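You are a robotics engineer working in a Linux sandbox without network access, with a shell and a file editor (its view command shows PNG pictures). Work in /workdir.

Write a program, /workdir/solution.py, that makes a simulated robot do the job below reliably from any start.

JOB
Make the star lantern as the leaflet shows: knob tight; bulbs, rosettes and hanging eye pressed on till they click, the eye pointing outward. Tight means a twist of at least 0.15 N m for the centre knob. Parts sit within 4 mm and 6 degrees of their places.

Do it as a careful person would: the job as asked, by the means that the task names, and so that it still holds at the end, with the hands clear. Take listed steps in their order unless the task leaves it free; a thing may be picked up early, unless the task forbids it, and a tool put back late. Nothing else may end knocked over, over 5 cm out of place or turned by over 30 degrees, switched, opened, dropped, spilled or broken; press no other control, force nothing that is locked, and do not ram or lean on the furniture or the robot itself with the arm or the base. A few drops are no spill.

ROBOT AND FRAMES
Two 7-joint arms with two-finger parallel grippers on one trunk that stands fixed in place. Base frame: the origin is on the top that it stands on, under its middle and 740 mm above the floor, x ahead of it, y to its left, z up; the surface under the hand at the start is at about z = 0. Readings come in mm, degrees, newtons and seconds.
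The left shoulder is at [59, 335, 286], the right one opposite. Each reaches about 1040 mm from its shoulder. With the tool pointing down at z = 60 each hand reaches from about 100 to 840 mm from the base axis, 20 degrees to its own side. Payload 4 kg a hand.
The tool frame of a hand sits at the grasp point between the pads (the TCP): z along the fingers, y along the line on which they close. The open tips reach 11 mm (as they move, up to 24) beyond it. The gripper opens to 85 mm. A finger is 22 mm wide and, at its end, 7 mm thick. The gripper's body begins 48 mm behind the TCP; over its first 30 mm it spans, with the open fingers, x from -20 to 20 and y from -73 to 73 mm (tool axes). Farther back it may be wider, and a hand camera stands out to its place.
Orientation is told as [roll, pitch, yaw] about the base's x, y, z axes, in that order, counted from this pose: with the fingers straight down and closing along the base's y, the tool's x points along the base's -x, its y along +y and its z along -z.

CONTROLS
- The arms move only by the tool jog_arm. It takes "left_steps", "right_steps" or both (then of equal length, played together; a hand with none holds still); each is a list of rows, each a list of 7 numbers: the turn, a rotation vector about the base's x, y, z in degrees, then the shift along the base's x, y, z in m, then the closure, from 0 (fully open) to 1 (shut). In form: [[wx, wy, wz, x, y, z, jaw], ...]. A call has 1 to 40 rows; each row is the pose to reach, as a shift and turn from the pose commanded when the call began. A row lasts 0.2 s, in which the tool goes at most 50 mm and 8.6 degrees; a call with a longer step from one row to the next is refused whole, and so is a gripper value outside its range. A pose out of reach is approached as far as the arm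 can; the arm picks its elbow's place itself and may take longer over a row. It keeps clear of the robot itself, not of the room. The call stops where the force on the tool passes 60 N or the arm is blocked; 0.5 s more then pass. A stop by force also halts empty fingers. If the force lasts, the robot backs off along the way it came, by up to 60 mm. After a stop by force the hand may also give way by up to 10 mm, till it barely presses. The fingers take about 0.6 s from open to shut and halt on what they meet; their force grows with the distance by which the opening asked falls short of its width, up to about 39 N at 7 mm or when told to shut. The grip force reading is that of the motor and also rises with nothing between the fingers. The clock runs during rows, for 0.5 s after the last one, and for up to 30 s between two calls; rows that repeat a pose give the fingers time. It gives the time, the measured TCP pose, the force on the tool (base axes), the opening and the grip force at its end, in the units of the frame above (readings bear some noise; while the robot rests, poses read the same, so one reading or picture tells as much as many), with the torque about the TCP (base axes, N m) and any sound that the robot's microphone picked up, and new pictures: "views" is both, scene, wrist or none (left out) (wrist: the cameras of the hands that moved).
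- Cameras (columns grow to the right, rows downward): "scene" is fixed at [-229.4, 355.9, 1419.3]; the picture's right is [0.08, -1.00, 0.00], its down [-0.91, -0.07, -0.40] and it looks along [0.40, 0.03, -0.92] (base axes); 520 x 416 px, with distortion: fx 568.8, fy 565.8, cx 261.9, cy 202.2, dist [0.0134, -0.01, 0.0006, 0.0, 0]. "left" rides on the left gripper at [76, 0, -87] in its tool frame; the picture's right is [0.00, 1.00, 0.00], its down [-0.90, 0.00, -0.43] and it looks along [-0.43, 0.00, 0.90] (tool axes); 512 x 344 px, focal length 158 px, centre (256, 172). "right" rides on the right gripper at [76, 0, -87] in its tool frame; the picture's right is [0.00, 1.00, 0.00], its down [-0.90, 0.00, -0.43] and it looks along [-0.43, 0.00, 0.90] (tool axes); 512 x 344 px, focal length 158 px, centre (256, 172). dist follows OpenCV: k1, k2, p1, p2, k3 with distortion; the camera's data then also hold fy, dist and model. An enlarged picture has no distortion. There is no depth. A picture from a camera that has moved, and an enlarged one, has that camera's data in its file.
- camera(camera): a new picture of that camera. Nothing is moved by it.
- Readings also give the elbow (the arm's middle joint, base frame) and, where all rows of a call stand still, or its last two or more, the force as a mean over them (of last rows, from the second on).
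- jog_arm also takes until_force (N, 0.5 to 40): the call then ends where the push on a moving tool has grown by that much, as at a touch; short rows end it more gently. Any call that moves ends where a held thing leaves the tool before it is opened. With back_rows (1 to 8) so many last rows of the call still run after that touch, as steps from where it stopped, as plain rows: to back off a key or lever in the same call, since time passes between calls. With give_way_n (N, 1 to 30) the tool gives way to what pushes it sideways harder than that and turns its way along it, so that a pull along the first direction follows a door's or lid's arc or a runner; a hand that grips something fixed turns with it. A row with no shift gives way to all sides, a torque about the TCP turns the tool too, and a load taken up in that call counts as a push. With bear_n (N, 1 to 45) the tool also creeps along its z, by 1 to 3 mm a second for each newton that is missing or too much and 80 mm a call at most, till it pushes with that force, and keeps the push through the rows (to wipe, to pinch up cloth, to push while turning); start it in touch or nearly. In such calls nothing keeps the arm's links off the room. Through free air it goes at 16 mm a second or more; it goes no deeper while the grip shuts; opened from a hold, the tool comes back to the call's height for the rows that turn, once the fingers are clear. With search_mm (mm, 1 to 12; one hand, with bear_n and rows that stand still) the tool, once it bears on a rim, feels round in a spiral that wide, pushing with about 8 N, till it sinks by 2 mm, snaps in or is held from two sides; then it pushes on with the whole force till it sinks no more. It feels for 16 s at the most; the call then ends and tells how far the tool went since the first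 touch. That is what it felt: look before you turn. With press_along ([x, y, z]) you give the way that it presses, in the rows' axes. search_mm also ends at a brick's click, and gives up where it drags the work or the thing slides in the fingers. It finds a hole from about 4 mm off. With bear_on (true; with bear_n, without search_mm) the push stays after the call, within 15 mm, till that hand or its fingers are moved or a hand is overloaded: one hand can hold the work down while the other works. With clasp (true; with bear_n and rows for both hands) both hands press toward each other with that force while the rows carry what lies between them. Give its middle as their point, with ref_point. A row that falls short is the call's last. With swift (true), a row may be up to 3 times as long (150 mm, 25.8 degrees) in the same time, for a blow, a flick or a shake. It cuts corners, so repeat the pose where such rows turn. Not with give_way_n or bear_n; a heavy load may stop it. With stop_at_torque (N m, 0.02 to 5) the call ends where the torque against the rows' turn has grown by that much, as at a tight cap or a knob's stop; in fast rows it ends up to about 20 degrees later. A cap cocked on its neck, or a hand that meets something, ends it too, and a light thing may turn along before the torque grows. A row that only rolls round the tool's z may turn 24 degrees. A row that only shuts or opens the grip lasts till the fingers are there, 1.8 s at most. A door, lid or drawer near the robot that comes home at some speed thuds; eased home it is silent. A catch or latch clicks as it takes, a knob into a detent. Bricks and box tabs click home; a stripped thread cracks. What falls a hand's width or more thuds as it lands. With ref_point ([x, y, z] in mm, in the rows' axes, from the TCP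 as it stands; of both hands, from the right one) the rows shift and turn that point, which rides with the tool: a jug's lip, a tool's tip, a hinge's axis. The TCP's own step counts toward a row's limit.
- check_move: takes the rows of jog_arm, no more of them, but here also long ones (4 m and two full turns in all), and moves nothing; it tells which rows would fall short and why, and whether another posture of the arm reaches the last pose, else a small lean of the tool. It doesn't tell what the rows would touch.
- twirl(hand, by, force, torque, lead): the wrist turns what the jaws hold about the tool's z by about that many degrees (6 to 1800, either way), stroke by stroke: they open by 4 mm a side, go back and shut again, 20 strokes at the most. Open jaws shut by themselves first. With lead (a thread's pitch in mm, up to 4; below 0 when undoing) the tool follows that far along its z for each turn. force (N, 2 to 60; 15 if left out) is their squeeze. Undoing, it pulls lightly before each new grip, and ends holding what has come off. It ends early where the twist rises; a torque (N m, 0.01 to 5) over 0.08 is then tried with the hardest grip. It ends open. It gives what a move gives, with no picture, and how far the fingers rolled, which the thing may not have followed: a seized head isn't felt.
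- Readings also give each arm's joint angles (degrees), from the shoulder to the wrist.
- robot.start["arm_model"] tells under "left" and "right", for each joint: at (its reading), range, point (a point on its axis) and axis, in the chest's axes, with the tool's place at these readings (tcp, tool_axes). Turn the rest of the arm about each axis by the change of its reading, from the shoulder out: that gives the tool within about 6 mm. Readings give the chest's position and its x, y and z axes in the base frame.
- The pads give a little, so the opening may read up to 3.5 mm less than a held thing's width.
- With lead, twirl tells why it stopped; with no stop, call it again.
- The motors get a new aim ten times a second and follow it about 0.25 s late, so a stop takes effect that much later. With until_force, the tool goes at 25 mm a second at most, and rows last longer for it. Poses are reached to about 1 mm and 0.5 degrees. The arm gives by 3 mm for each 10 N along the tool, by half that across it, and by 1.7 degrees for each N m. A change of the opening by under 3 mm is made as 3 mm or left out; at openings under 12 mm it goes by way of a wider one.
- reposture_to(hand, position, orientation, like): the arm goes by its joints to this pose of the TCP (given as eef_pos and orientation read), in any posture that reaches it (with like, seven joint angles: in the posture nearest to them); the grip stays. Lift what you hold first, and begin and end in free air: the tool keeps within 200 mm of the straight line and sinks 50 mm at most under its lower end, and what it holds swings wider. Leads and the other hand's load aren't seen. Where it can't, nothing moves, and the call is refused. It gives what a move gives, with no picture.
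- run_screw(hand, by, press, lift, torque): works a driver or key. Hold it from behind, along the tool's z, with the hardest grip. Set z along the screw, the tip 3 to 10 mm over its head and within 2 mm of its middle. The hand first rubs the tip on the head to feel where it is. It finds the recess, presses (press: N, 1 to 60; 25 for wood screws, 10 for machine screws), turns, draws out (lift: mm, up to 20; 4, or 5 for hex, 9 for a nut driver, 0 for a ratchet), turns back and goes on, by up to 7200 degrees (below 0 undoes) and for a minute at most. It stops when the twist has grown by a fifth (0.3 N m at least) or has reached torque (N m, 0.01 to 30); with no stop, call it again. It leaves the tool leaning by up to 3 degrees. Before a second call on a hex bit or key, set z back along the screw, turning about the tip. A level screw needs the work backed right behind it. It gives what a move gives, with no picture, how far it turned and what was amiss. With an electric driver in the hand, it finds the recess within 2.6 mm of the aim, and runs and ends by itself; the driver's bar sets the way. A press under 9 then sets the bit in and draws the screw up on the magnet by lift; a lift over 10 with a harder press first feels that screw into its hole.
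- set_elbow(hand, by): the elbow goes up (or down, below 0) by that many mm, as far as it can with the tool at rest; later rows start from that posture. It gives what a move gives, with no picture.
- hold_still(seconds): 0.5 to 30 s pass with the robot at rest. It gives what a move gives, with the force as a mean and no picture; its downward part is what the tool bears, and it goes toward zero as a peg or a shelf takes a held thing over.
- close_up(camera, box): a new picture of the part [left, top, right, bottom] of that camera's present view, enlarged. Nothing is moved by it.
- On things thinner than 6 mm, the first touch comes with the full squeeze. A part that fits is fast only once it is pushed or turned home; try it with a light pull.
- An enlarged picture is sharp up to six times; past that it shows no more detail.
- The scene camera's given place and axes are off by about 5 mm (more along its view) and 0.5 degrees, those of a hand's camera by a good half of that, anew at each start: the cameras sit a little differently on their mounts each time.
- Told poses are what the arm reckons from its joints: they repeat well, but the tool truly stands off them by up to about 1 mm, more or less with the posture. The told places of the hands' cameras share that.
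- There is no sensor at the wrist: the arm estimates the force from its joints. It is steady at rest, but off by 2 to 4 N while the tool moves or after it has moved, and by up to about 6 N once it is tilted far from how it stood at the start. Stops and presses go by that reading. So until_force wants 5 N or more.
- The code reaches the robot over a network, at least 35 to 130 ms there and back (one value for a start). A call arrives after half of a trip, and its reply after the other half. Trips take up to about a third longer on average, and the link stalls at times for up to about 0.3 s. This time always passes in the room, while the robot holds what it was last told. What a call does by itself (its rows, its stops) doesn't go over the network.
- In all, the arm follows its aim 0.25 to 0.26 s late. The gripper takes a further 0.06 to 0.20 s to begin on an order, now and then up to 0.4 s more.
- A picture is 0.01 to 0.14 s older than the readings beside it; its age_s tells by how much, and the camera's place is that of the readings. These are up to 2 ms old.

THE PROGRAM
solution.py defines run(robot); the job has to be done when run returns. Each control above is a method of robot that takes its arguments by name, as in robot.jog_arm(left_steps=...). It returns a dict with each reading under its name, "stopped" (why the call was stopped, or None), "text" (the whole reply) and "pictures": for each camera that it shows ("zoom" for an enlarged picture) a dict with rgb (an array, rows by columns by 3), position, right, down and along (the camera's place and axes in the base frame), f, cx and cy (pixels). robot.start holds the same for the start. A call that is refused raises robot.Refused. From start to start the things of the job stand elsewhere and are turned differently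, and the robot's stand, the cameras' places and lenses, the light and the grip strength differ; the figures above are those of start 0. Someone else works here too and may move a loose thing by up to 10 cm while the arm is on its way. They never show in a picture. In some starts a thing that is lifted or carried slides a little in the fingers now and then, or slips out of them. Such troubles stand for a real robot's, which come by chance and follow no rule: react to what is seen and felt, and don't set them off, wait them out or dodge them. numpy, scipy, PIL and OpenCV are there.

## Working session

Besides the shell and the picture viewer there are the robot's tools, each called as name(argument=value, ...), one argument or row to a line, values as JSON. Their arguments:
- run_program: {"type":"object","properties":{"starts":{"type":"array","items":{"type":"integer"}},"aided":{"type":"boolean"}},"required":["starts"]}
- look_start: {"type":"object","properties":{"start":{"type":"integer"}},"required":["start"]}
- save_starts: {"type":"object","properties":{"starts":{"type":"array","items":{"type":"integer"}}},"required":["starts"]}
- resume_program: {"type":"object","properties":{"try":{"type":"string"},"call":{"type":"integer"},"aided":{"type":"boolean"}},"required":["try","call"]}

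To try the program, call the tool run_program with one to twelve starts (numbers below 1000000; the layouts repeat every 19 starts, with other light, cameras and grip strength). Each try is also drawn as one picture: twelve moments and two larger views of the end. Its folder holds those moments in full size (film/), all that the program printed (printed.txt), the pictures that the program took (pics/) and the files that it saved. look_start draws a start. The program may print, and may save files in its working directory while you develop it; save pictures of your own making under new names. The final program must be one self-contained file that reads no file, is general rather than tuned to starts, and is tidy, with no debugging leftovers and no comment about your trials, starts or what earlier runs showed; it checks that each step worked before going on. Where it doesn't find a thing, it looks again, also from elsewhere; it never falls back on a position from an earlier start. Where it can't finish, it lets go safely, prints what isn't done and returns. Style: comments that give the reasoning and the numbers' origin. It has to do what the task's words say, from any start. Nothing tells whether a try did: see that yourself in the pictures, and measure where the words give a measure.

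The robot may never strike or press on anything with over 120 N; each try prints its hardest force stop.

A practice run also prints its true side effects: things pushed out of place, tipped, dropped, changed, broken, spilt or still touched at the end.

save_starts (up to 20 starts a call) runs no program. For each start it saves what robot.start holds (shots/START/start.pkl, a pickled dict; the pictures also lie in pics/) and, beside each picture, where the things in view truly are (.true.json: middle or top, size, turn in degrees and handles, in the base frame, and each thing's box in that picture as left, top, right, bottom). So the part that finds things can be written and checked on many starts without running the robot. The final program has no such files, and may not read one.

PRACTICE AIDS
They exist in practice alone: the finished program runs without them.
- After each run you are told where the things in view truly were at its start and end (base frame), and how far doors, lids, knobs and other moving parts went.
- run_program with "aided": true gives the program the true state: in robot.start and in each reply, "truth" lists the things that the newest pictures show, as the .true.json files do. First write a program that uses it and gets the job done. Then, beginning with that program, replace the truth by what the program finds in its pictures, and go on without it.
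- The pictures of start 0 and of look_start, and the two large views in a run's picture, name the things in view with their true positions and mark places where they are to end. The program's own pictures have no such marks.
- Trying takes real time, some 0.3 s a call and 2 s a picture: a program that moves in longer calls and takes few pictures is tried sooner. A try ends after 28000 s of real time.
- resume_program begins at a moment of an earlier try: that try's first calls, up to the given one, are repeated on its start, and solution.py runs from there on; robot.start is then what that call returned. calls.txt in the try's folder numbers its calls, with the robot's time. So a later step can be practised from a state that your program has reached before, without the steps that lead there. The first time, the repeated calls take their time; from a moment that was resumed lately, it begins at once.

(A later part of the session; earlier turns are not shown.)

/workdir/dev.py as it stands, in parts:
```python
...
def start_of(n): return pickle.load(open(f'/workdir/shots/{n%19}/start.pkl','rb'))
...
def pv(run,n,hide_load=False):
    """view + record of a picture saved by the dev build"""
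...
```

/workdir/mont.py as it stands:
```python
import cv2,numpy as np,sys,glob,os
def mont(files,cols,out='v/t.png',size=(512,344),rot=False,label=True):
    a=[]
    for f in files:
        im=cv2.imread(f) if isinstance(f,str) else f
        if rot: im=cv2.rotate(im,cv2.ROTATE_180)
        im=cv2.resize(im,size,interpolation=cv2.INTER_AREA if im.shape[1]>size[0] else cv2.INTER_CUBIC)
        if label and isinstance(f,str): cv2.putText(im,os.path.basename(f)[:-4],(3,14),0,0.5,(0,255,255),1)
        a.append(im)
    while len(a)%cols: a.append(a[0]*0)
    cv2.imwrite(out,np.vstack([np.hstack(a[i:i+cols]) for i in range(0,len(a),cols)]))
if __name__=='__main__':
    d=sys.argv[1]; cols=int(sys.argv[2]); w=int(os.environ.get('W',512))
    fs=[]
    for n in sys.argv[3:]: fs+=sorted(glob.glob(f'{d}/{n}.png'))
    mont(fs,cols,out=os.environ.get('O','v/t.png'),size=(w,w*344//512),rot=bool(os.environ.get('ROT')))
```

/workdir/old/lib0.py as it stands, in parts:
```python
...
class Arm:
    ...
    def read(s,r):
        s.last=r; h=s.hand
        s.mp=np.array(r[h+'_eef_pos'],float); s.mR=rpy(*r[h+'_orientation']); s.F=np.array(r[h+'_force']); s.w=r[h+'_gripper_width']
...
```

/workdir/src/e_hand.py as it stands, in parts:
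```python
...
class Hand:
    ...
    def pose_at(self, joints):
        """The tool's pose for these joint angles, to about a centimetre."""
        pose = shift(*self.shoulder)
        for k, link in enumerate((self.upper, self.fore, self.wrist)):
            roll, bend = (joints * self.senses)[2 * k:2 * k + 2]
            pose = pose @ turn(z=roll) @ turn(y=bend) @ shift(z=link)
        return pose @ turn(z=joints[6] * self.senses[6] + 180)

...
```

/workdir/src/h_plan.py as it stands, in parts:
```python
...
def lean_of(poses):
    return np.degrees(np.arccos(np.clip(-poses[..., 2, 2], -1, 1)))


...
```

run_program(
  starts=[0,1,2,3,4,5,6,7,8,9,12,14],
  aided=true,
)

```text
start 0: the program ran to its end; ended at 2641 s after 1348 calls; force stops 0; side effects: none; picture: runs/017_start0/film.png
truly, at the start (base frame, mm): yellow star point middle [160.0, 596.0, 11.0], turned 123.0 degrees; red star point middle [568.0, 645.0, 11.0], turned -14.0 degrees; green star point middle [462.0, 764.0, 11.0], turned -10.0 degrees; green star point middle [385.0, 603.0, 11.0], turned -57.0 degrees; red star point middle [256.0, 752.0, 11.0], turned 161.0 degrees; centre flower middle [584.0, 117.0, 7.0], turned -88.0 degrees; fairy bulb middle [110.0, 127.0, 9.0], turned 109.0 degrees; fairy bulb middle [370.0, -64.0, 9.0], turned 78.0 degrees; fairy bulb middle [510.0, 167.0, 9.0], turned 125.0 degrees; fairy bulb middle [201.0, 178.0, 9.0], turned -122.0 degrees; fairy bulb middle [619.0, -81.0, 9.0], turned 15.0 degrees; white rosette middle [663.0, -23.0, 11.0], turned 117.0 degrees; white rosette middle [702.0, 42.0, 11.0], turned -178.0 degrees; white rosette middle [149.0, -5.0, 11.0], turned 4.0 degrees; white rosette middle [431.0, -31.0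, 11.0], turned 28.0 degrees; white rosette middle [504.0, 77.0, 11.0], turned -70.0 degrees
truly, at the end (base frame, mm): yellow star point middle [474.0, 353.0, 18.0], turned -2.0 degrees; red star point middle [422.0, 431.0, 18.0], turned 69.0 degrees; green star point middle [326.0, 312.0, 18.0], turned -147.0 degrees; green star point middle [330.0, 407.0, 18.0], turned 141.0 degrees; red star point middle [414.0, 278.0, 18.0], turned -74.0 degrees; centre flower middle [393.0, 355.0, 23.0], turned -93.0 degrees; fairy bulb middle [346.0, 393.0, 26.0], turned -81.0 degrees; fairy bulb middle [415.0, 412.0, 26.0], turned -19.0 degrees; fairy bulb middle [453.0, 353.0, 26.0], turned -38.0 degrees; fairy bulb middle [409.0, 298.0, 26.0], turned 175.0 degrees; fairy bulb middle [343.0, 323.0, 26.0], turned -148.0 degrees; white rosette middle [342.0, 219.0, 19.0], turned -175.0 degrees; white rosette middle [247.0, 363.0, 19.0], turned -122.0 degrees; white rosette middle [515.0, 436.0, 19.0], turned 91.0 degrees; white rosette middle [507.0, 264.0, 19.0], turned -50.0 degrees; centre knob middle [393.0, 356.0, 39.0], turned -178.0 degrees
green point: it has been moved
bulb: the arm couldn't reach
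rosette: the arm couldn't reach
eye: it isn't in sight
eye: it isn't in sight
eye: it isn't in sight
eye: it isn't in sight
eye: it isn't in sight

start 1: the program crashed; ended at 464 s after 199 calls; force stops 0; side effects: star point1 is still touched; picture: runs/017_start1/film.png
truly, at the start (base frame, mm): yellow star point middle [146.0, 133.0, 11.0], turned -61.0 degrees; red star point middle [660.0, 274.0, 11.0], turned 82.0 degrees; green star point middle [536.0, 346.0, 11.0], turned -78.0 degrees; green star point middle [310.0, 217.0, 11.0], turned -102.0 degrees; red star point middle [374.0, 350.0, 11.0], turned -171.0 degrees; centre flower middle [442.0, -271.0, 7.0], turned 83.0 degrees; fairy bulb middle [164.0, -69.0, 9.0], turned 117.0 degrees; fairy bulb middle [475.0, -375.0, 9.0], turned 91.0 degrees; fairy bulb middle [245.0, -426.0, 9.0], turned 110.0 degrees; fairy bulb middle [131.0, -141.0, 9.0], turned 141.0 degrees; fairy bulb middle [399.0, -354.0, 9.0], turned 177.0 degrees; white rosette middle [183.0, -281.0, 11.0], turned 83.0 degrees; white rosette middle [459.0, -460.0, 11.0], turned -10.0 degrees; white rosette middle [259.0, -278.0, 11.0], turned -92.0 degrees; white rosette middle [609.0, -291.0, 11.0], turned 78.0 degrees; white rosette middle [390.0, -420.0, 11.0], turned -13.0 degrees
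truly, at the end (base frame, mm): yellow star point middle [455.0, -22.0, 18.0], turned 0.0 degrees; red star point middle [400.0, 54.0, 27.0], turned 68.0 degrees; green star point middle [536.0, 346.0, 11.0], turned -78.0 degrees; green star point middle [310.0, 217.0, 11.0], turned -102.0 degrees; red star point middle [400.0, 104.0, 19.0], turned 69.0 degrees; centre flower middle [442.0, -271.0, 7.0], turned 83.0 degrees; fairy bulb middle [164.0, -69.0, 9.0], turned 117.0 degrees; fairy bulb middle [475.0, -375.0, 9.0], turned 91.0 degrees; fairy bulb middle [245.0, -426.0, 9.0], turned 110.0 degrees; fairy bulb middle [131.0, -141.0, 9.0], turned 141.0 degrees; fairy bulb middle [399.0, -354.0, 9.0], turned 177.0 degrees; white rosette middle [183.0, -281.0, 11.0], turned 83.0 degrees; white rosette middle [459.0, -460.0, 11.0], turned -10.0 degrees; white rosette middle [259.0, -278.0, 11.0], turned -92.0 degrees; white rosette middle [609.0, -291.0, 11.0], turned 78.0 degrees; white rosette middle [390.0, -420.0, 11.0], turned -13.0 degrees
red point: it slipped out of the fingers
red point: it wouldn't go on
Traceback (most recent call last):
  File "solution.py", line 1510, in run
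    try: _run(spy)
         ~~~~^^^^^
  File "solution.py", line 1420, in run
    Job(robot).build()
    ~~~~~~~~~~~~~~~~^^
  File "solution.py", line 1411, in build
    if not self.persist(kind.name, self.mount, kind, seat):
           ~~~~~~~~~~~~^^^^^^^^^^^^^^^^^^^^^^^^^^^^^^^^^^^
  File "solution.py", line 1395, in persist
    self.recover()
    ~~~~~~~~~~~~^^
  File "solution.py", line 1389, in recover
    self.put_down(spots[np.unravel_index(costs.argmin(), costs.shape)])
                                         ~~~~~~~~~~~~^^
ValueError: attempt to get argmin of an empty sequence

start 2: the program ran to its end; ended at 2628 s after 1397 calls; force stops 0; side effects: none; picture: runs/017_start2/film.png
truly, at the start (base frame, mm): yellow star point middle [212.0, 167.0, 11.0], turned -95.0 degrees; red star point middle [470.0, 161.0, 11.0], turned -76.0 degrees; green star point middle [470.0, 322.0, 11.0], turned 0.0 degrees; green star point middle [370.0, 158.0, 11.0], turned -90.0 degrees; red star point middle [330.0, 302.0, 11.0], turned -108.0 degrees; centre flower middle [477.0, -316.0, 7.0], turned -101.0 degrees; fairy bulb middle [381.0, -461.0, 9.0], turned 162.0 degrees; fairy bulb middle [435.0, -412.0, 9.0], turned -115.0 degrees; fairy bulb middle [218.0, -314.0, 9.0], turned 144.0 degrees; fairy bulb middle [531.0, -412.0, 9.0], turned 52.0 degrees; fairy bulb middle [179.0, -510.0, 9.0], turned -118.0 degrees; white rosette middle [377.0, -516.0, 11.0], turned -41.0 degrees; white rosette middle [392.0, -307.0, 11.0], turned 152.0 degrees; white rosette middle [154.0, -430.0, 11.0], turned 136.0 degrees; white rosette middle [447.0, -500.0, 11.0], turned 138.0 degrees; white rosette middle [638.0, -440.0, 11.0], turned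 39.0 degrees
truly, at the end (base frame, mm): yellow star point middle [413.0, -108.0, 18.0], turned -13.0 degrees; red star point middle [376.0, -21.0, 18.0], turned 58.0 degrees; green star point middle [260.0, -122.0, 18.0], turned -156.0 degrees; green star point middle [281.0, -30.0, 18.0], turned 131.0 degrees; red star point middle [342.0, -170.0, 18.0], turned -84.0 degrees; centre flower middle [334.0, -90.0, 23.0], turned -102.0 degrees; fairy bulb middle [339.0, -150.0, 26.0], turned -84.0 degrees; fairy bulb middle [278.0, -114.0, 26.0], turned 149.0 degrees; fairy bulb middle [303.0, 6.0, 8.0], turned -19.0 degrees; fairy bulb middle [392.0, -103.0, 26.0], turned 3.0 degrees; fairy bulb middle [294.0, -45.0, 26.0], turned -163.0 degrees; white rosette middle [459.0, -13.0, 19.0], turned 17.0 degrees; white rosette middle [443.0, -183.0, 19.0], turned -164.0 degrees; white rosette middle [261.0, -197.0, 19.0], turned -155.0 degrees; white rosette middle [300.0, 49.0, 19.0], turned -139.0 degrees; white rosette middle [283.0, -229.0, 19.0], turned -147.0 degrees
green point: it has been moved
bulb: the arm couldn't reach
bulb: the arm couldn't reach
bulb: the arm couldn't reach
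bulb: the arm couldn't reach
bulb: the arm was stopped on its way
bulb: the arm couldn't reach
bulb: the arm couldn't reach
bulb: the arm couldn't reach
bulb: no click
bulb: the arm couldn't reach
bulb: the arm couldn't reach
bulb: the arm couldn't reach
bulb: the arm couldn't reach
bulb: the arm couldn't reach
bulb: the arm couldn't reach
bulb: the arm couldn't reach
bulb: the arm couldn't reach
rosette: no click
rosette: no click
rosette: no click
rosette: the frame has moved
rosette: it has been moved
rosette: it has been moved
rosette: it has been moved
rosette: it has been moved
rosette: no click
rosette: the arm couldn't reach
rosette: the arm couldn't reach

start 3: the program ran to its end; ended at 1540 s after 766 calls; force stops 0; side effects: none; picture: runs/017_start3/film.png
truly, at the start (base frame, mm): yellow star point middle [115.0, 677.0, 11.0], turned 145.0 degrees; red star point middle [495.0, 733.0, 11.0], turned -88.0 degrees; green star point middle [539.0, 893.0, 11.0], turned 29.0 degrees; green star point middle [382.0, 699.0, 11.0], turned -93.0 degrees; red star point middle [326.0, 862.0, 11.0], turned -84.0 degrees; centre flower middle [471.0, 239.0, 7.0], turned -112.0 degrees; fairy bulb middle [192.0, 377.0, 9.0], turned 61.0 degrees; fairy bulb middle [196.0, 267.0, 9.0], turned 126.0 degrees; fairy bulb middle [668.0, 184.0, 9.0], turned 66.0 degrees; fairy bulb middle [273.0, 248.0, 9.0], turned 55.0 degrees; fairy bulb middle [568.0, 90.0, 9.0], turned 75.0 degrees; white rosette middle [273.0, 128.0, 11.0], turned 35.0 degrees; white rosette middle [379.0, 258.0, 11.0], turned 2.0 degrees; white rosette middle [474.0, 24.0, 11.0], turned 107.0 degrees; white rosette middle [410.0, 39.0, 11.0], turned -71.0 degrees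; white rosette middle [414.0, 130.0, 11.0], turned 40.0 degrees
truly, at the end (base frame, mm): yellow star point middle [454.0, 460.0, 18.0], turned -1.0 degrees; red star point middle [400.0, 538.0, 18.0], turned 70.0 degrees; green star point middle [307.0, 416.0, 18.0], turned -145.0 degrees; green star point middle [309.0, 510.0, 19.0], turned 143.0 degrees; red star point middle [397.0, 385.0, 18.0], turned -73.0 degrees; centre flower middle [374.0, 461.0, 23.0], turned -92.0 degrees; fairy bulb middle [433.0, 460.0, 26.0], turned 68.0 degrees; fairy bulb middle [324.0, 427.0, 26.0], turned -125.0 degrees; fairy bulb middle [326.0, 498.0, 26.0], turned -84.0 degrees; fairy bulb middle [393.0, 518.0, 26.0], turned 74.0 degrees; white rosette middle [227.0, 464.0, 19.0], turned 123.0 degrees; white rosette middle [326.0, 323.0, 19.0], turned 15.0 degrees; white rosette middle [331.0, 601.0, 19.0], turned -173.0 degrees; white rosette middle [490.0, 373.0, 19.0], turned -16.0 degrees; white rosette middle [493.0, 545.0, 19.0], turned 90.0 degrees; hanging eye middle [550.0, 458.0, 16.0], turned -91.0 degrees
bulb: it slipped out of the fingers

start 4: the program ran to its end; ended at 2793 s after 1333 calls; force stops 0; side effects: none; picture: runs/017_start4/film.png
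truly, at the start (base frame, mm): yellow star point middle [239.0, 222.0, 11.0], turned -79.0 degrees; red star point middle [500.0, 211.0, 11.0], turned -95.0 degrees; green star point middle [626.0, 291.0, 11.0], turned -93.0 degrees; green star point middle [405.0, 214.0, 11.0], turned -90.0 degrees; red star point middle [353.0, 355.0, 11.0], turned -77.0 degrees; centre flower middle [565.0, -275.0, 7.0], turned -90.0 degrees; fairy bulb middle [481.0, -218.0, 9.0], turned -173.0 degrees; fairy bulb middle [503.0, -286.0, 9.0], turned -94.0 degrees; fairy bulb middle [386.0, -492.0, 9.0], turned -131.0 degrees; fairy bulb middle [263.0, -486.0, 9.0], turned 75.0 degrees; fairy bulb middle [672.0, -329.0, 9.0], turned -150.0 degrees; white rosette middle [407.0, -292.0, 11.0], turned 121.0 degrees; white rosette middle [117.0, -237.0, 11.0], turned -80.0 degrees; white rosette middle [172.0, -390.0, 11.0], turned 166.0 degrees; white rosette middle [481.0, -357.0, 11.0], turned 133.0 degrees; white rosette middle [571.0, -461.0, 11.0], turned 40.0 degrees
truly, at the end (base frame, mm): yellow star point middle [473.0, -42.0, 18.0], turned -2.0 degrees; red star point middle [414.0, -117.0, 18.0], turned -74.0 degrees; green star point middle [325.0, -85.0, 18.0], turned -146.0 degrees; green star point middle [328.0, 9.0, 18.0], turned 143.0 degrees; red star point middle [420.0, 35.0, 18.0], turned 69.0 degrees; centre flower middle [392.0, -41.0, 23.0], turned 52.0 degrees; fairy bulb middle [409.0, -98.0, 26.0], turned -119.0 degrees; fairy bulb middle [452.0, -42.0, 26.0], turned 179.0 degrees; white rosette middle [507.0, -130.0, 19.0], turned 158.0 degrees; white rosette middle [246.0, -35.0, 19.0], turned -140.0 degrees; white rosette middle [342.0, -177.0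, 19.0], turned -127.0 degrees; white rosette middle [513.0, 42.0, 19.0], turned 167.0 degrees; white rosette middle [352.0, 100.0, 19.0], turned 117.0 degrees; centre knob middle [392.0, -40.0, 39.0], turned 166.0 degrees; hanging eye middle [219.0, -234.0, 8.0], turned 120.0 degrees; wooden bulb holder middle [330.0, -355.0, 6.0], turned -90.0 degrees
red point: it has been moved
bulb: the fingers missed it
bulb: the arm couldn't reach
bulb: the arm couldn't reach
eye: it isn't in sight
eye: it isn't in sight
eye: it isn't in sight
eye: it isn't in sight
eye: it isn't in sight

start 5: the program ran to its end; ended at 2655 s after 1304 calls; force stops 0; side effects: none; picture: runs/017_start5/film.png
truly, at the start (base frame, mm): yellow star point middle [123.0, 178.0, 11.0], turned 42.0 degrees; red star point middle [523.0, 219.0, 11.0], turned -92.0 degrees; green star point middle [447.0, 371.0, 11.0], turned 31.0 degrees; green star point middle [372.0, 199.0, 11.0], turned -95.0 degrees; red star point middle [225.0, 362.0, 11.0], turned 179.0 degrees; centre flower middle [581.0, -281.0, 7.0], turned -84.0 degrees; fairy bulb middle [267.0, -350.0, 9.0], turned 163.0 degrees; fairy bulb middle [216.0, -446.0, 9.0], turned 147.0 degrees; fairy bulb middle [660.0, -481.0, 9.0], turned 57.0 degrees; fairy bulb middle [356.0, -481.0, 8.0], turned -66.0 degrees; fairy bulb middle [439.0, -468.0, 9.0], turned -75.0 degrees; white rosette middle [461.0, -305.0, 11.0], turned -80.0 degrees; white rosette middle [457.0, -232.0, 11.0], turned -128.0 degrees; white rosette middle [446.0, -399.0, 11.0], turned -116.0 degrees; white rosette middle [737.0, -348.0, 11.0], turned 170.0 degrees; white rosette middle [184.0, -271.0, 11.0], turned -124.0 degrees
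truly, at the end (base frame, mm): yellow star point middle [473.0, -41.0, 18.0], turned -1.0 degrees; red star point middle [416.0, -117.0, 18.0], turned -72.0 degrees; green star point middle [327.0, 8.0, 18.0], turned 144.0 degrees; green star point middle [327.0, -86.0, 18.0], turned -145.0 degrees; red star point middle [418.0, 36.0, 18.0], turned 71.0 degrees; centre flower middle [392.0, -40.0, 23.0], turned 161.0 degrees; fairy bulb middle [411.0, -97.0, 26.0], turned -73.0 degrees; fairy bulb middle [344.0, -75.0, 26.0], turned 167.0 degrees; fairy bulb middle [344.0, -4.0, 26.0], turned -64.0 degrees; white rosette middle [461.0, -305.0, 11.0], turned -80.0 degrees; white rosette middle [457.0, -232.0, 11.0], turned -128.0 degrees; white rosette middle [446.0, -399.0, 11.0], turned -116.0 degrees; white rosette middle [737.0, -348.0, 11.0], turned 170.0 degrees; white rosette middle [184.0, -271.0, 11.0], turned -124.0 degrees; centre knob middle [393.0, -40.0, 39.0], turned 150.0 degrees; hanging eye middle [145.0, -339.0, 8.0], turned -12.0 degrees
bulb: the fingers missed it
bulb: the fingers missed it
bulb: it has been moved
knob: it wouldn't get tight
knob: it isn't in sight
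knob: it isn't in sight
knob: it isn't in sight
knob: it isn't in sight

start 6: the program ran to its end; ended at 2288 s after 1177 calls; force stops 0; side effects: none; picture: runs/017_start6/film.png
truly, at the start (base frame, mm): yellow star point middle [187.0, 157.0, 11.0], turned 101.0 degrees; red star point middle [458.0, 152.0, 11.0], turned -82.0 degrees; green star point middle [519.0, 327.0, 11.0], turned 31.0 degrees; green star point middle [333.0, 178.0, 11.0], turned -92.0 degrees; red star point middle [203.0, 325.0, 11.0], turned 159.0 degrees; centre flower middle [478.0, -313.0, 7.0], turned -60.0 degrees; fairy bulb middle [371.0, -329.0, 9.0], turned 97.0 degrees; fairy bulb middle [343.0, -413.0, 9.0], turned 157.0 degrees; fairy bulb middle [121.0, -211.0, 9.0], turned 89.0 degrees; fairy bulb middle [580.0, -453.0, 9.0], turned 31.0 degrees; fairy bulb middle [234.0, -435.0, 9.0], turned 91.0 degrees; white rosette middle [155.0, -300.0, 11.0], turned -140.0 degrees; white rosette middle [612.0, -374.0, 11.0], turned -20.0 degrees; white rosette middle [664.0, -452.0, 11.0], turned -98.0 degrees; white rosette middle [414.0, -441.0, 11.0], turned -139.0 degrees; centre knob middle [433.0, -525.0, 10.0], turned 151.0 degrees
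truly, at the end (base frame, mm): yellow star point middle [432.0, -83.0, 18.0], turned 3.0 degrees; red star point middle [379.0, -161.0, 18.0], turned -70.0 degrees; green star point middle [287.0, -135.0, 18.0], turned -143.0 degrees; green star point middle [284.0, -42.0, 18.0], turned 147.0 degrees; red star point middle [373.0, -9.0, 18.0], turned 74.0 degrees; centre flower middle [351.0, -86.0, 23.0], turned 21.0 degrees; fairy bulb middle [372.0, -142.0, 26.0], turned -47.0 degrees; fairy bulb middle [304.0, -123.0, 26.0], turned -8.0 degrees; fairy bulb middle [367.0, -28.0, 26.0], turned -89.0 degrees; fairy bulb middle [301.0, -53.0, 26.0], turned -168.0 degrees; fairy bulb middle [411.0, -84.0, 26.0], turned 137.0 degrees; white rosette middle [312.0, -227.0, 19.0], turned 81.0 degrees; white rosette middle [473.0, -167.0, 19.0], turned 160.0 degrees; white rosette middle [301.0, 51.0, 19.0], turned -103.0 degrees; white rosette middle [319.0, -291.0, 14.0], turned 124.0 degrees; white rosette middle [466.0, 4.0, 19.0], turned -84.0 degrees
green point: it wouldn't go on
bulb: the arm couldn't reach
bulb: the arm couldn't reach
bulb: the arm couldn't reach
bulb: the arm couldn't reach
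bulb: the arm couldn't reach
bulb: the arm couldn't reach
bulb: the arm couldn't reach
bulb: the arm couldn't reach
bulb: the arm couldn't reach
bulb: the arm couldn't reach
bulb: the arm couldn't reach
rosette: it slipped out of the fingers
rosette: the arm couldn't reach
rosette: the arm couldn't reach
rosette: it has been moved
rosette: it has been moved
rosette: it has been moved
rosette: it has been moved
rosette: it has been moved
rosette: it has been moved
Not done: rosette, eye

start 7: the program ran to its end; ended at 1594 s after 823 calls; force stops 0; side effects: none; picture: runs/017_start7/film.png
truly, at the start (base frame, mm): yellow star point middle [181.0, 244.0, 11.0], turned -107.0 degrees; red star point middle [547.0, 241.0, 11.0], turned 6.0 degrees; green star point middle [607.0, 375.0, 11.0], turned -82.0 degrees; green star point middle [386.0, 206.0, 11.0], turned -80.0 degrees; red star point middle [406.0, 352.0, 11.0], turned -80.0 degrees; centre flower middle [551.0, -245.0, 7.0], turned -94.0 degrees; fairy bulb middle [197.0, -417.0, 9.0], turned 77.0 degrees; fairy bulb middle [694.0, -279.0, 9.0], turned -110.0 degrees; fairy bulb middle [174.0, -37.0, 9.0], turned -14.0 degrees; fairy bulb middle [432.0, -353.0, 9.0], turned -103.0 degrees; fairy bulb middle [380.0, -413.0, 9.0], turned 74.0 degrees; white rosette middle [149.0, -282.0, 11.0], turned 179.0 degrees; white rosette middle [571.0, -363.0, 11.0], turned -32.0 degrees; white rosette middle [444.0, -479.0, 11.0], turned -124.0 degrees; white rosette middle [434.0, -253.0, 11.0], turned 137.0 degrees; white rosette middle [482.0, -412.0, 11.0], turned 20.0 degrees
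truly, at the end (base frame, mm): yellow star point middle [469.0, -41.0, 18.0], turned -1.0 degrees; red star point middle [412.0, -117.0, 18.0], turned -72.0 degrees; green star point middle [322.0, -87.0, 18.0], turned -144.0 degrees; green star point middle [324.0, 8.0, 18.0], turned 143.0 degrees; red star point middle [414.0, 36.0, 18.0], turned 71.0 degrees; centre flower middle [388.0, -40.0, 23.0], turned -164.0 degrees; fairy bulb middle [448.0, -41.0, 26.0], turned -57.0 degrees; fairy bulb middle [340.0, -4.0, 26.0], turned 101.0 degrees; fairy bulb middle [407.0, 17.0, 26.0], turned 167.0 degrees; fairy bulb middle [339.0, -75.0, 26.0], turned -69.0 degrees; white rosette middle [242.0, -39.0, 19.0], turned 119.0 degrees; white rosette middle [342.0, -179.0, 19.0], turned -1.0 degrees; white rosette middle [505.0, -127.0, 19.0], turned -81.0 degrees; white rosette middle [344.0, 99.0, 19.0], turned -176.0 degrees; white rosette middle [507.0, 45.0, 19.0], turned 70.0 degrees; centre knob middle [388.0, -40.0, 39.0], turned -152.0 degrees
bulb: the arm couldn't reach
bulb: the arm couldn't reach
bulb: the arm couldn't reach
bulb: the arm couldn't reach

start 8: the program ran to its end; ended at 381 s after 179 calls; force stops 0; side effects: none; picture: runs/017_start8/film.png
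truly, at the start (base frame, mm): yellow star point middle [158.0, 523.0, 11.0], turned 176.0 degrees; red star point middle [510.0, 504.0, 11.0], turned -83.0 degrees; green star point middle [560.0, 662.0, 11.0], turned 17.0 degrees; green star point middle [405.0, 509.0, 11.0], turned -85.0 degrees; red star point middle [291.0, 652.0, 11.0], turned 89.0 degrees; centre flower middle [509.0, 17.0, 7.0], turned 104.0 degrees; fairy bulb middle [247.0, 78.0, 9.0], turned -141.0 degrees; fairy bulb middle [401.0, 43.0, 9.0], turned 96.0 degrees; fairy bulb middle [173.0, -171.0, 9.0], turned 164.0 degrees; fairy bulb middle [582.0, -95.0, 9.0], turned -179.0 degrees; fairy bulb middle [243.0, -13.0, 9.0], turned -156.0 degrees; white rosette middle [142.0, 0.0, 11.0], turned -155.0 degrees; white rosette middle [258.0, -101.0, 11.0], turned -79.0 degrees; white rosette middle [515.0, -79.0, 11.0], turned 160.0 degrees; white rosette middle [630.0, -15.0, 11.0], turned -180.0 degrees; white rosette middle [585.0, -135.0, 11.0], turned -23.0 degrees
truly, at the end (base frame, mm): yellow star point middle [109.0, 467.0, 11.0], turned -170.0 degrees; red star point middle [510.0, 504.0, 11.0], turned -83.0 degrees; green star point middle [560.0, 662.0, 11.0], turned 17.0 degrees; green star point middle [405.0, 509.0, 11.0], turned -85.0 degrees; red star point middle [291.0, 652.0, 11.0], turned 89.0 degrees; centre flower middle [509.0, 17.0, 7.0], turned 104.0 degrees; fairy bulb middle [247.0, 78.0, 9.0], turned -141.0 degrees; fairy bulb middle [173.0, -171.0, 9.0], turned 164.0 degrees; fairy bulb middle [582.0, -95.0, 9.0], turned -179.0 degrees; fairy bulb middle [243.0, -13.0, 9.0], turned -156.0 degrees; white rosette middle [142.0, 0.0, 11.0], turned -155.0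 degrees; white rosette middle [258.0, -101.0, 11.0], turned -79.0 degrees; white rosette middle [630.0, -15.0, 11.0], turned -180.0 degrees; white rosette middle [585.0, -135.0, 11.0], turned -23.0 degrees; purple cake cup middle [275.0, -770.0, 19.0], turned 51.0 degrees; spacer tube middle [265.0, -540.0, 16.0], turned -90.0 degrees
yellow point: the fingers missed it
yellow point: the fingers missed it
yellow point: the fingers missed it
yellow point: the fingers missed it
yellow point: the fingers missed it
yellow point: it has been moved
Not done: yellow point, red point, red point, green point, green point, bulb, bulb, bulb, bulb, bulb, flower, knob, rosette, rosette, rosette, rosette, rosette, eye

start 9: the program ran to its end; ended at 1568 s after 837 calls; force stops 0; side effects: none; picture: runs/017_start9/film.png
truly, at the start (base frame, mm): yellow star point middle [275.0, 198.0, 11.0], turned 165.0 degrees; red star point middle [598.0, 228.0, 11.0], turned -2.0 degrees; green star point middle [562.0, 360.0, 11.0], turned -42.0 degrees; green star point middle [407.0, 200.0, 11.0], turned -85.0 degrees; red star point middle [283.0, 392.0, 11.0], turned 7.0 degrees; centre flower middle [696.0, -350.0, 7.0], turned -70.0 degrees; fairy bulb middle [450.0, -347.0, 9.0], turned -2.0 degrees; fairy bulb middle [191.0, -371.0, 9.0], turned -23.0 degrees; fairy bulb middle [218.0, -428.0, 9.0], turned -135.0 degrees; fairy bulb middle [279.0, -462.0, 9.0], turned 47.0 degrees; fairy bulb middle [180.0, -165.0, 9.0], turned -101.0 degrees; white rosette middle [443.0, -274.0, 11.0], turned -158.0 degrees; white rosette middle [526.0, -463.0, 11.0], turned -124.0 degrees; white rosette middle [541.0, -332.0, 11.0], turned 173.0 degrees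; white rosette middle [388.0, -420.0, 11.0], turned -7.0 degrees; white rosette middle [457.0, -415.0, 11.0], turned 118.0 degrees
truly, at the end (base frame, mm): yellow star point middle [466.0, -51.0, 18.0], turned -3.0 degrees; red star point middle [414.0, 28.0, 18.0], turned 70.0 degrees; green star point middle [323.0, 2.0, 18.0], turned 142.0 degrees; green star point middle [318.0, -93.0, 18.0], turned -146.0 degrees; red star point middle [407.0, -125.0, 18.0], turned -74.0 degrees; centre flower middle [386.0, -48.0, 23.0], turned 15.0 degrees; fairy bulb middle [407.0, 9.0, 26.0], turned 40.0 degrees; fairy bulb middle [402.0, -106.0, 26.0], turned 58.0 degrees; fairy bulb middle [336.0, -81.0, 26.0], turned -125.0 degrees; fairy bulb middle [339.0, -11.0, 26.0], turned -114.0 degrees; fairy bulb middle [446.0, -50.0, 26.0], turned -16.0 degrees; white rosette middle [240.0, -42.0, 19.0], turned -105.0 degrees; white rosette middle [346.0, 93.0, 19.0], turned -50.0 degrees; white rosette middle [335.0, -185.0, 19.0], turned -138.0 degrees; white rosette middle [500.0, -138.0, 19.0], turned 53.0 degrees; white rosette middle [507.0, 33.0, 19.0], turned 161.0 degrees
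yellow point: it slipped out of the fingers
bulb: the arm couldn't reach
bulb: the arm couldn't reach
bulb: the arm couldn't reach
bulb: the arm couldn't reach
bulb: the arm couldn't reach

start 12: the program ran to its end; ended at 2848 s after 1408 calls; force stops 0; side effects: none; picture: runs/017_start12/film.png
truly, at the start (base frame, mm): yellow star point middle [218.0, 212.0, 11.0], turned 155.0 degrees; red star point middle [635.0, 271.0, 11.0], turned -35.0 degrees; green star point middle [501.0, 366.0, 11.0], turned -84.0 degrees; green star point middle [401.0, 206.0, 11.0], turned -98.0 degrees; red star point middle [367.0, 352.0, 11.0], turned -102.0 degrees; centre flower middle [606.0, -348.0, 7.0], turned 97.0 degrees; fairy bulb middle [410.0, -324.0, 9.0], turned -58.0 degrees; fairy bulb middle [396.0, -375.0, 9.0], turned -41.0 degrees; fairy bulb middle [465.0, -331.0, 9.0], turned -24.0 degrees; fairy bulb middle [592.0, -454.0, 9.0], turned 29.0 degrees; fairy bulb middle [359.0, -245.0, 9.0], turned 65.0 degrees; white rosette middle [223.0, -249.0, 11.0], turned -70.0 degrees; white rosette middle [409.0, -431.0, 11.0], turned 169.0 degrees; white rosette middle [230.0, -408.0, 11.0], turned 156.0 degrees; white rosette middle [555.0, -236.0, 11.0], turned -30.0 degrees; white rosette middle [459.0, -261.0, 11.0], turned 76.0 degrees
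truly, at the end (base frame, mm): yellow star point middle [476.0, -39.0, 18.0], turned -2.0 degrees; red star point middle [422.0, 40.0, 18.0], turned 71.0 degrees; green star point middle [332.0, 12.0, 18.0], turned 143.0 degrees; green star point middle [330.0, -83.0, 18.0], turned -145.0 degrees; red star point middle [420.0, -113.0, 18.0], turned -73.0 degrees; centre flower middle [395.0, -37.0, 23.0], turned -90.0 degrees; fairy bulb middle [413.0, -94.0, 26.0], turned -15.0 degrees; fairy bulb middle [347.0, -72.0, 26.0], turned -106.0 degrees; fairy bulb middle [415.0, 20.0, 26.0], turned -154.0 degrees; fairy bulb middle [347.0, -1.0, 26.0], turned 0.0 degrees; white rosette middle [223.0, -249.0, 11.0], turned -70.0 degrees; white rosette middle [409.0, -431.0, 11.0], turned 169.0 degrees; white rosette middle [230.0, -408.0, 11.0], turned 156.0 degrees; white rosette middle [459.0, -261.0, 11.0], turned 76.0 degrees; centre knob middle [396.0, -37.0, 41.0], turned -66.0 degrees; hanging eye middle [496.0, -423.0, 8.0], turned -62.0 degrees
bulb: the arm couldn't reach
bulb: the arm couldn't reach
bulb: it has been moved
knob: it wouldn't get tight
knob: it isn't in sight
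knob: it isn't in sight
knob: it isn't in sight
knob: it isn't in sight

start 14: the program ran to its end; ended at 2109 s after 1077 calls; force stops 1, the hardest at 72 N; side effects: none; picture: runs/017_start14/film.png
truly, at the start (base frame, mm): yellow star point middle [161.0, 205.0, 11.0], turned -81.0 degrees; red star point middle [480.0, 185.0, 11.0], turned 99.0 degrees; green star point middle [451.0, 342.0, 11.0], turned -140.0 degrees; green star point middle [295.0, 154.0, 11.0], turned -78.0 degrees; red star point middle [264.0, 300.0, 11.0], turned -93.0 degrees; centre flower middle [510.0, -359.0, 7.0], turned -80.0 degrees; fairy bulb middle [377.0, -475.0, 9.0], turned 74.0 degrees; fairy bulb middle [263.0, -268.0, 9.0], turned -179.0 degrees; fairy bulb middle [201.0, -453.0, 9.0], turned 93.0 degrees; fairy bulb middle [147.0, -296.0, 9.0], turned -69.0 degrees; fairy bulb middle [477.0, -469.0, 9.0], turned 32.0 degrees; white rosette middle [373.0, -296.0, 11.0], turned -11.0 degrees; white rosette middle [359.0, -400.0, 11.0], turned 104.0 degrees; white rosette middle [562.0, -478.0, 11.0], turned -131.0 degrees; white rosette middle [484.0, -528.0, 11.0], turned 123.0 degrees; white rosette middle [653.0, -381.0, 11.0], turned 83.0 degrees
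truly, at the end (base frame, mm): yellow star point middle [425.0, -85.0, 18.0], turned -2.0 degrees; red star point middle [366.0, -160.0, 18.0], turned -74.0 degrees; green star point middle [278.0, -128.0, 18.0], turned -145.0 degrees; green star point middle [282.0, -32.0, 18.0], turned 141.0 degrees; red star point middle [372.0, -7.0, 18.0], turned 70.0 degrees; centre flower middle [345.0, -83.0, 23.0], turned 15.0 degrees; fairy bulb middle [361.0, -140.0, 26.0], turned -16.0 degrees; fairy bulb middle [295.0, -116.0, 26.0], turned 17.0 degrees; fairy bulb middle [298.0, -45.0, 26.0], turned -70.0 degrees; fairy bulb middle [405.0, -85.0, 26.0], turned -19.0 degrees; fairy bulb middle [365.0, -26.0, 26.0], turned -1.0 degrees; white rosette middle [305.0, 58.0, 19.0], turned 46.0 degrees; white rosette middle [466.0, -2.0, 19.0], turned 172.0 degrees; white rosette middle [294.0, -219.0, 19.0], turned -95.0 degrees; white rosette middle [459.0, -173.0, 19.0], turned 178.0 degrees; white rosette middle [199.0, -77.0, 19.0], turned -134.0 degrees
bulb: the arm couldn't reach
bulb: the arm couldn't reach
bulb: the arm was stopped on its way
bulb: it has been moved
bulb: the arm couldn't reach
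bulb: the arm couldn't reach
bulb: the arm couldn't reach
bulb: the arm couldn't reach
bulb: the arm couldn't reach
bulb: the arm couldn't reach
bulb: the arm couldn't reach
bulb: the arm couldn't reach
bulb: the arm couldn't reach
bulb: the arm couldn't reach
bulb: the arm couldn't reach
```

```bash
cd /workdir
for s in 7 9 6; do echo "#### $s"; grep -n -B7 "SETBACK.*couldn't reach" runs/017_start$s/log.txt | grep -E "plan|REFUSED|SETBACK|reach|like" | cut -c1-210 | head -22; done
```

```text
#### 7
143-   plan 0.69 right direct | lean 55 str 0.01 intr 0.00 | lean 35 str 0.01 intr 0.00
144-   c463 t872 repos {}  F [-1.8, 2.8, 1.4] Mz -0.57 w 85.3 0.0  ['like [ 80.  53.  -0. 112. -59. -47.  15.] got [ 53.  30. -39. 105. -88. -57.  65.]']
147-   REFUSED reposture_to right [259. 254. 109.] [ 55.  55. -15.  97. -25.   7.  20.] it found no way there; nothing moved
148-   REFUSED reposture_to right [209. 300. 168.] [ 47.  47. -30.  96. -25.  13.  22.] it found no way there; nothing moved
149-   REFUSED reposture_to right [302. 266. 119.] [ 60.  47.  -5.  96. -41.  11.  36.] it found no way there; nothing moved
150:   SETBACK c472 the arm couldn't reach
155-   plan 0.55 right direct | lean 55 str 0.01 intr 0.00 | lean 35 str 0.01 intr 0.00
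158-   REFUSED reposture_to right [345. 162. 101.] [ 57.  51.   2.  99. -38.  17.  -2.] it found no way there; nothing moved
159-   REFUSED reposture_to right [377. 187. 124.] [ 65.  44.  17.  98. -55.  23.  18.] it found no way there; nothing moved
160-   REFUSED reposture_to right [307. 219. 126.] [ 51.  44.  -9.  98. -39.  20.   3.] it found no way there; nothing moved
161:   SETBACK c491 the arm couldn't reach
166-   plan 0.61 right direct | lean 55 str 0.01 intr 0.00 | lean 35 str 0.00 intr 0.06
169-   REFUSED reposture_to right [305. 189. 101.] [ 61.  53.   2.  95. -32.  20.   6.] it found no way there; nothing moved
170-   REFUSED reposture_to right [342. 222. 131.] [ 69.  45.  16.  95. -50.  25.  27.] it found no way there; nothing moved
171-   REFUSED reposture_to right [255. 244. 131.] [ 56.  45.  -8.  95. -35.  25.  13.] it found no way there; nothing moved
172:   SETBACK c510 the arm couldn't reach
177-   plan 0.85 right direct | lean 55 str 0.01 intr 0.00 | lean 35 str 0.02 intr 0.19
180-   REFUSED reposture_to right [535. -76. 104.] [ 29.  49.  -2. 105.  19.  11. -22.] it found no way there; nothing moved
181-   REFUSED reposture_to right [ 570. -133.  112.] [ 36.  41.  11. 104.  21.  19. -28.] it found no way there; nothing moved
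182-   REFUSED reposture_to right [559. -21. 126.] [ 19.  41. -17. 104.  38.  11. -44.] it found no way there; nothing moved
183:   SETBACK c530 the arm couldn't reach
#### 9
109-   plan 0.58 left direct | lean 55 str 0.02 intr 0.00 | lean 35 str 0.03 intr 0.00
110-   REFUSED reposture_to left [ 154. -363.  166.] [ 85.  45.   0.  98. -33. -10.   0.] it found no way there; nothing moved
111-   REFUSED reposture_to left [ 163. -330.  133.] [ 93.  46.  12.  98. -37.  -1.  -1.] it found no way there; nothing moved
112-   REFUSED reposture_to left [ 146. -387.  184.] [ 77.  46. -12.  98. -30. -19.   3.] it found no way there; nothing moved
113:   SETBACK c361 the arm couldn't reach
145-   plan 0.55 right direct | lean 55 str 0.01 intr 0.00 | lean 35 str 0.02 intr 0.00
148-   REFUSED reposture_to right [557.  18. 108.] [ 41.  52.   3.  97.  31.  10. -23.] it found no way there; nothing moved
149-   REFUSED reposture_to right [618. -17. 188.] [ 49.  44.  17.  97.  30.  14. -28.] it found no way there; nothing moved
150-   REFUSED reposture_to right [580. 104. 197.] [ 36.  42.  -8.  96.  49.   8. -45.] it found no way there; nothing moved
151:   SETBACK c447 the arm couldn't reach
156-   plan 0.56 right direct | lean 55 str 0.01 intr 0.00 | lean 35 str 0.02 intr 0.00
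159-   REFUSED reposture_to right [523. -29. 118.] [ 37.  45.   4. 115.  14.  -8. -30.] it found no way there; nothing moved
160-   REFUSED reposture_to right [552. -84. 126.] [ 49.  39.  21. 115.  13.   1. -34.] it found no way there; nothing moved
161-   REFUSED reposture_to right [519.  62. 155.] [ 27.  39. -10. 114.  33. -15. -52.] it found no way there; nothing moved
162:   SETBACK c467 the arm couldn't reach
167-   plan 0.56 right direct | lean 55 str 0.01 intr 0.00 | lean 35 str 0.02 intr 0.00
170-   REFUSED reposture_to right [358. 154.  99.] [ 62.  48.   3. 108.  63.  -1.  10.] it found no way there; nothing moved
171-   REFUSED reposture_to right [354. 179. 103.] [ 54.  42.  -9. 108.  76.   5.  -6.] it found no way there; nothing moved
172-   REFUSED reposture_to right [405. 177. 129.] [ 72.  42.  19. 108.  58.  -6.  11.] it found no way there; nothing moved
173:   SETBACK c486 the arm couldn't reach
178-   plan 0.64 right direct | lean 55 str 0.01 intr 0.00 | lean 35 str 0.02 intr 0.06
181-   REFUSED reposture_to right [550.  -3. 115.] [ 38.  49.   4. 105.  25.   1. -29.] it found no way there; nothing moved
#### 6
93-   plan 0.55 right direct | lean 55 str 0.00 intr 0.00 | lean 35 str 0.02 intr 0.00
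96-   REFUSED reposture_to right [402. -78. 176.] [ 61.  37.  -0. 116.  56.  42.  40.] it found no way there; nothing moved
97-   REFUSED reposture_to right [379.  62. 103.] [ 36.  38. -20. 117.  71.  12.  -1.] it found no way there; nothing moved
98-   REFUSED reposture_to right [418.  64. 108.] [ 58.  38.  11. 117.  51.  -3.  17.] it found no way there; nothing moved
99:   SETBACK c317 the arm couldn't reach
104-   plan 0.85 right direct | lean 55 str 0.00 intr 0.00 | lean 35 str 0.02 intr 0.19
107-   REFUSED reposture_to right [418.  62. 101.] [ 48.  48.  -2. 109.  44.   7.  16.] it found no way there; nothing moved
108-   REFUSED reposture_to right [434.  80. 118.] [ 37.  40. -19. 108.  62.  19.  -3.] it found no way there; nothing moved
109-   REFUSED reposture_to right [408. -73. 186.] [75. 48. 27. 98. 14. 53. 57.] it found no way there; nothing moved
110:   SETBACK c336 the arm couldn't reach
140-   plan 0.75 right direct | lean 55 str 0.05 intr 0.00 | lean 35 str 0.01 intr 0.00
143-   REFUSED reposture_to right [261. 343. 120.] [ 59.  58. -14.  87. -38.   5.  19.] it found no way there; nothing moved
144-   REFUSED reposture_to right [222. 392. 188.] [ 52.  52. -29.  86. -35.   6.  21.] it found no way there; nothing moved
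145-   REFUSED reposture_to right [326. 356. 140.] [ 63.  52.  -5.  86. -50.   4.  33.] it found no way there; nothing moved
146:   SETBACK c427 the arm couldn't reach
176-   plan 0.55 right direct | lean 55 str 0.01 intr 0.00 | lean 35 str 0.02 intr 0.00
177-   c493 t978 repos {}  F [-0.6, -2.6, -1.8] Mz 0.27 w 85.1 0.1  ['like [-43.  53.  -0. 117.  82. -53. -12.] got [-20.  24.  31. 110. 103. -70. -55.]']
180-   REFUSED reposture_to right [ 642. -430.  194.] [  3.  50.  12. 105.  29.  -0. -20.] it found no way there; nothing moved
181-   REFUSED reposture_to right [ 691. -491.  267.] [ 13.  38.  28. 103.  32.   5. -30.] it found no way there; nothing moved
182-   REFUSED reposture_to right [ 718. -379.  315.] [ -3.  38.   1. 103.  49.  -1. -46.] it found no way there; nothing moved
183:   SETBACK c502 the arm couldn't reach
189-   plan 0.55 right direct | lean 55 str 0.00 intr 0.00 | lean 35 str 0.02 intr 0.00
```

```bash
cd /workdir && cat > t6.py <<'EOF'
from dev import *
import re
out=[]
for s in (7,9,6,14,2):
    L=open(f'runs/017_start{s}/log.txt').read().split('\n'); r=types.SimpleNamespace(start=start_of(s))
    for i,l in enumerate(L):
        if 'REFUSED' in l and 'REFUSED' not in L[i-1]:
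            pn=[re.search(r'p(\d{4})',x) for x in L[i-6:i]]; pn=[x for x in pn if x]
            if not pn or 'measure_load' not in L[i-1]: print(s,'other:',L[i-1][:60],l[20:110]); continue
            v,p=pv(f'017_start{s}',pn[-1][1]); h=Hand(r,p['side']); q0=np.array(p['reply'][h.side+'_joint angles'])
            a,b=[np.array(x.split(),float) for x in re.findall(r'\[([^]]*)\]',l)]
            W=np.array([h.pose_at(q) for q in np.linspace(q0,b,9)]); z=W[:,2,3]-np.linspace(W[0,2,3],W[-1,2,3],9)
            dev=np.linalg.norm(W[:,:3,3]-np.linspace(W[0,:3,3],W[-1,:3,3],9),axis=1).max()
            print(s,h.side[0],p['T'][:3,3].round(),q0.round(),'->',a,b,'sag',z.min().round(),'dev',dev.round(),'lean',lean_of(W[::4]).round()); out.append((h.side,p['T'],q0,a,b))
pickle.dump(out,open('/tmp/ref.pk','wb'))
EOF
python3 t6.py | cut -c1-200 | head -32
```

```text
7 r [350. 203.  60.] [ 60.  58. -30. 112. -59. -67.  29.] -> [259. 254. 109.] [ 55.  55. -15.  97. -25.   7.  20.] sag -10.0 dev 56.0 lean [55. 42. 27.]
7 r [355. 195.  60.] [ 84.  53.   5. 113. -62. -44.  13.] -> [345. 162. 101.] [ 57.  51.   2.  99. -38.  17.  -2.] sag -26.0 dev 37.0 lean [55. 34. 19.]
7 r [358. 193.  60.] [ 82.  52.   4. 113. -62. -44.  14.] -> [305. 189. 101.] [ 61.  53.   2.  95. -32.  20.   6.] sag -25.0 dev 45.0 lean [55. 33. 17.]
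7 r [380. 178.  60.] [ 35.  53.  -4. 113.  64. -45. -15.] -> [535. -76. 104.] [ 29.  49.  -2. 105.  19.  11. -22.] sag -15.0 dev 67.0 lean [55. 36. 16.]
7 r [360. 188.  60.] [ 80.  52.   3. 115. -57. -46.  12.] -> [237. 179. 104.] [ 70.  50.   1. 103. -18.  13.  19.] sag -19.0 dev 51.0 lean [55. 35. 15.]
9 other:    plan 0.58 left direct | lean 55 str 0.02 intr 0.00 | lean _to left [ 154. -363.  166.] [ 85.  45.   0.  98. -33. -10.   0.] it found no way there; n
9 l [ 234. -268.   60.] [ 85.  52.   4. 119. -24. -45.   2.] -> [416. -80. 171.] [ 32.  42.   0. 103. -61.  38. -59.] sag -71.0 dev 101.0 lean [55. 25. 35.]
9 r [217. 172.  60.] [ 49.  52.   7. 116.  83. -58. -16.] -> [557.  18. 108.] [ 41.  52.   3.  97.  31.  10. -23.] sag -18.0 dev 88.0 lean [55. 38. 24.]
9 r [233. 180.  59.] [ 50.  53.   8. 113.  84. -58. -19.] -> [523. -29. 118.] [ 37.  45.   4. 115.  14.  -8. -30.] sag -0.0 dev 91.0 lean [55. 44. 28.]
9 r [231. 181.  60.] [ 49.  53.   7. 113.  85. -58. -19.] -> [358. 154.  99.] [ 62.  48.   3. 108.  63.  -1.  10.] sag -21.0 dev 30.0 lean [55. 36. 25.]
9 r [231. 180.  60.] [ 50.  53.   8. 113.  85. -58. -19.] -> [550.  -3. 115.] [ 38.  49.   4. 105.  25.   1. -29.] sag -7.0 dev 90.0 lean [55. 41. 25.]
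6 r [ 241. -435.   62.] [-20.  30.  -0. 133.  13.  37.  11.] -> [347. 200. 178.] [ 54.  65.  -0.  52. -17.  76. -48.] sag -12.0 dev 191.0 lean [20. 16. 21.]
6 r [354. 174.  59.] [ 38.  52.  -4. 118.  55. -46.  -8.] -> [402. -78. 176.] [ 61.  37.  -0. 116.  56.  42.  40.] sag -74.0 dev 77.0 lean [55. 20. 34.]
6 r [335. 177.  59.] [ 39.  52.  -5. 120.  54. -46.  -6.] -> [418.  62. 101.] [ 48.  48.  -2. 109.  44.   7.  16.] sag -24.0 dev 27.0 lean [55. 34. 18.]
6 r [356. 114.  59.] [ 66.  59. -29. 106. -87. -78.  23.] -> [261. 343. 120.] [ 59.  58. -14.  87. -38.   5.  19.] sag -19.0 dev 77.0 lean [55. 43. 35.]
6 r [398. 150.  60.] [ 74.  51.   4. 122. -42. -47.   3.] -> [375. -40. 180.] [ 19.  37.  -0. 120. -66.  39. -35.] sag -80.0 dev 112.0 lean [55. 18. 35.]
6 r [ 561. -466.   59.] [-27.  54.  24. 117.  80. -71. -17.] -> [ 642. -430.  194.] [  3.  50.  12. 105.  29.  -0. -20.] sag -14.0 dev 66.0 lean [55. 40. 27.]
6 r [ 558. -446.   59.] [-49.  52. -10. 120.  80. -45.  -8.] -> [ 523. -402.  103.] [-14.  45.  -5. 118.  17.   2. -20.] sag -17.0 dev 53.0 lean [55. 35. 15.]
6 r [ 562. -452.   59.] [-44.  52.  -2. 118.  81. -51. -12.] -> [ 534. -177.  181.] [ 17.  45.  -1. 116.  61.  -0.  13.] sag -22.0 dev 40.0 lean [55. 34. 19.]
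6 r [ 562. -503.   59.] [ 16.  52.  13. 120. -74. -42.   7.] -> [488. -72. 182.] [ 34.  49.   7. 107. -32.  16.   9.] sag -29.0 dev 91.0 lean [55. 30. 11.]
6 r [ 570. -500.   59.] [ 17.  52.  14. 118. -75. -42.   8.] -> [ 538. -147.  233.] [ 23.  48.   7. 108. -44.  14.  -3.] sag -29.0 dev 62.0 lean [55. 31. 15.]
6 r [ 568. -499.   59.] [ 18.  52.  14. 119. -75. -41.   8.] -> [ 518. -101.  232.] [ 29.  49.   7. 106. -38.  17.   3.] sag -31.0 dev 78.0 lean [55. 30. 13.]
6 r [ 568. -500.   60.] [ 17.  52.  13. 119. -74. -42.   7.] -> [457. -60. 183.] [ 39.  47.   7. 112. -26.  11.  14.] sag -24.0 dev 96.0 lean [55. 32. 11.]
6 r [ 568. -499.   60.] [ 17.  52.  13. 119. -74. -42.   8.] -> [ 533. -210.  182.] [ 18.  46.   7. 114. -50.  10.  -8.] sag -27.0 dev 46.0 lean [55. 31. 14.]
6 r [ 138. -546.   63.] [-107.   41.  -20.  121.   -7.   50.  -28.] -> [303.  61. 285.] [60. 62. -0. 59.  3. 94.  4.] sag -16.0 dev 244.0 lean [35. 34. 35.]
6 other: == 15 rosette c959 t1951 frame [352.  -90.1] 2.4 _to left [ 157. -269.  290.] [ 79.  34.   0.  94. -10.  28.  19.] it found no way there; n
6 other:    plan 0.20 left direct | lean 20 str 0.04 intr 0.00 | lean _to left [ 174. -294.  239.] [ 67.  52.  -7.  67. -17.  57.  -3.] it found no way there; n
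14 other:    plan 3.54 left RELAY2 [465. 120.] | lean 20 str 0.05 intr _to left [ 154. -280.  153.] [ 76.  45.  -0.  81. -16.  43. -31.] it found no way there; n
14 other:    plan 8.74 left direct | lean 35 str 0.10 intr 1.34 | lean _to left [ 107. -302.  166.] [ 83.  39.  -0. 101. -39.   7. -55.] it found no way there; n
14 l [ 156. -295.   62.] [ 63.  60.  -4.  66. -36.  62. 114.] -> [534. 207. 330.] [ -4.  44.   0. 119.  89. -31. -29.] sag -61.0 dev 283.0 lean [35. 22. 35.]
14 other:    c251 t492 repos {}  F [0.8, 1.9, 0.4] Mz -0.17 w 36.0 31. _to left [573. 274. 333.] [ 23.  44.   0. 118. -80. -28.  32.] it found no way there; noth
14 other:    c351 t668 jog_a {} [-161.8   -1.1  168. ] F [1.5, -1.5, 1 _to right [552.  -6. 102.] [34. 55. -8. 93. 42. 24.  4.] it found no way there; nothing mo
```

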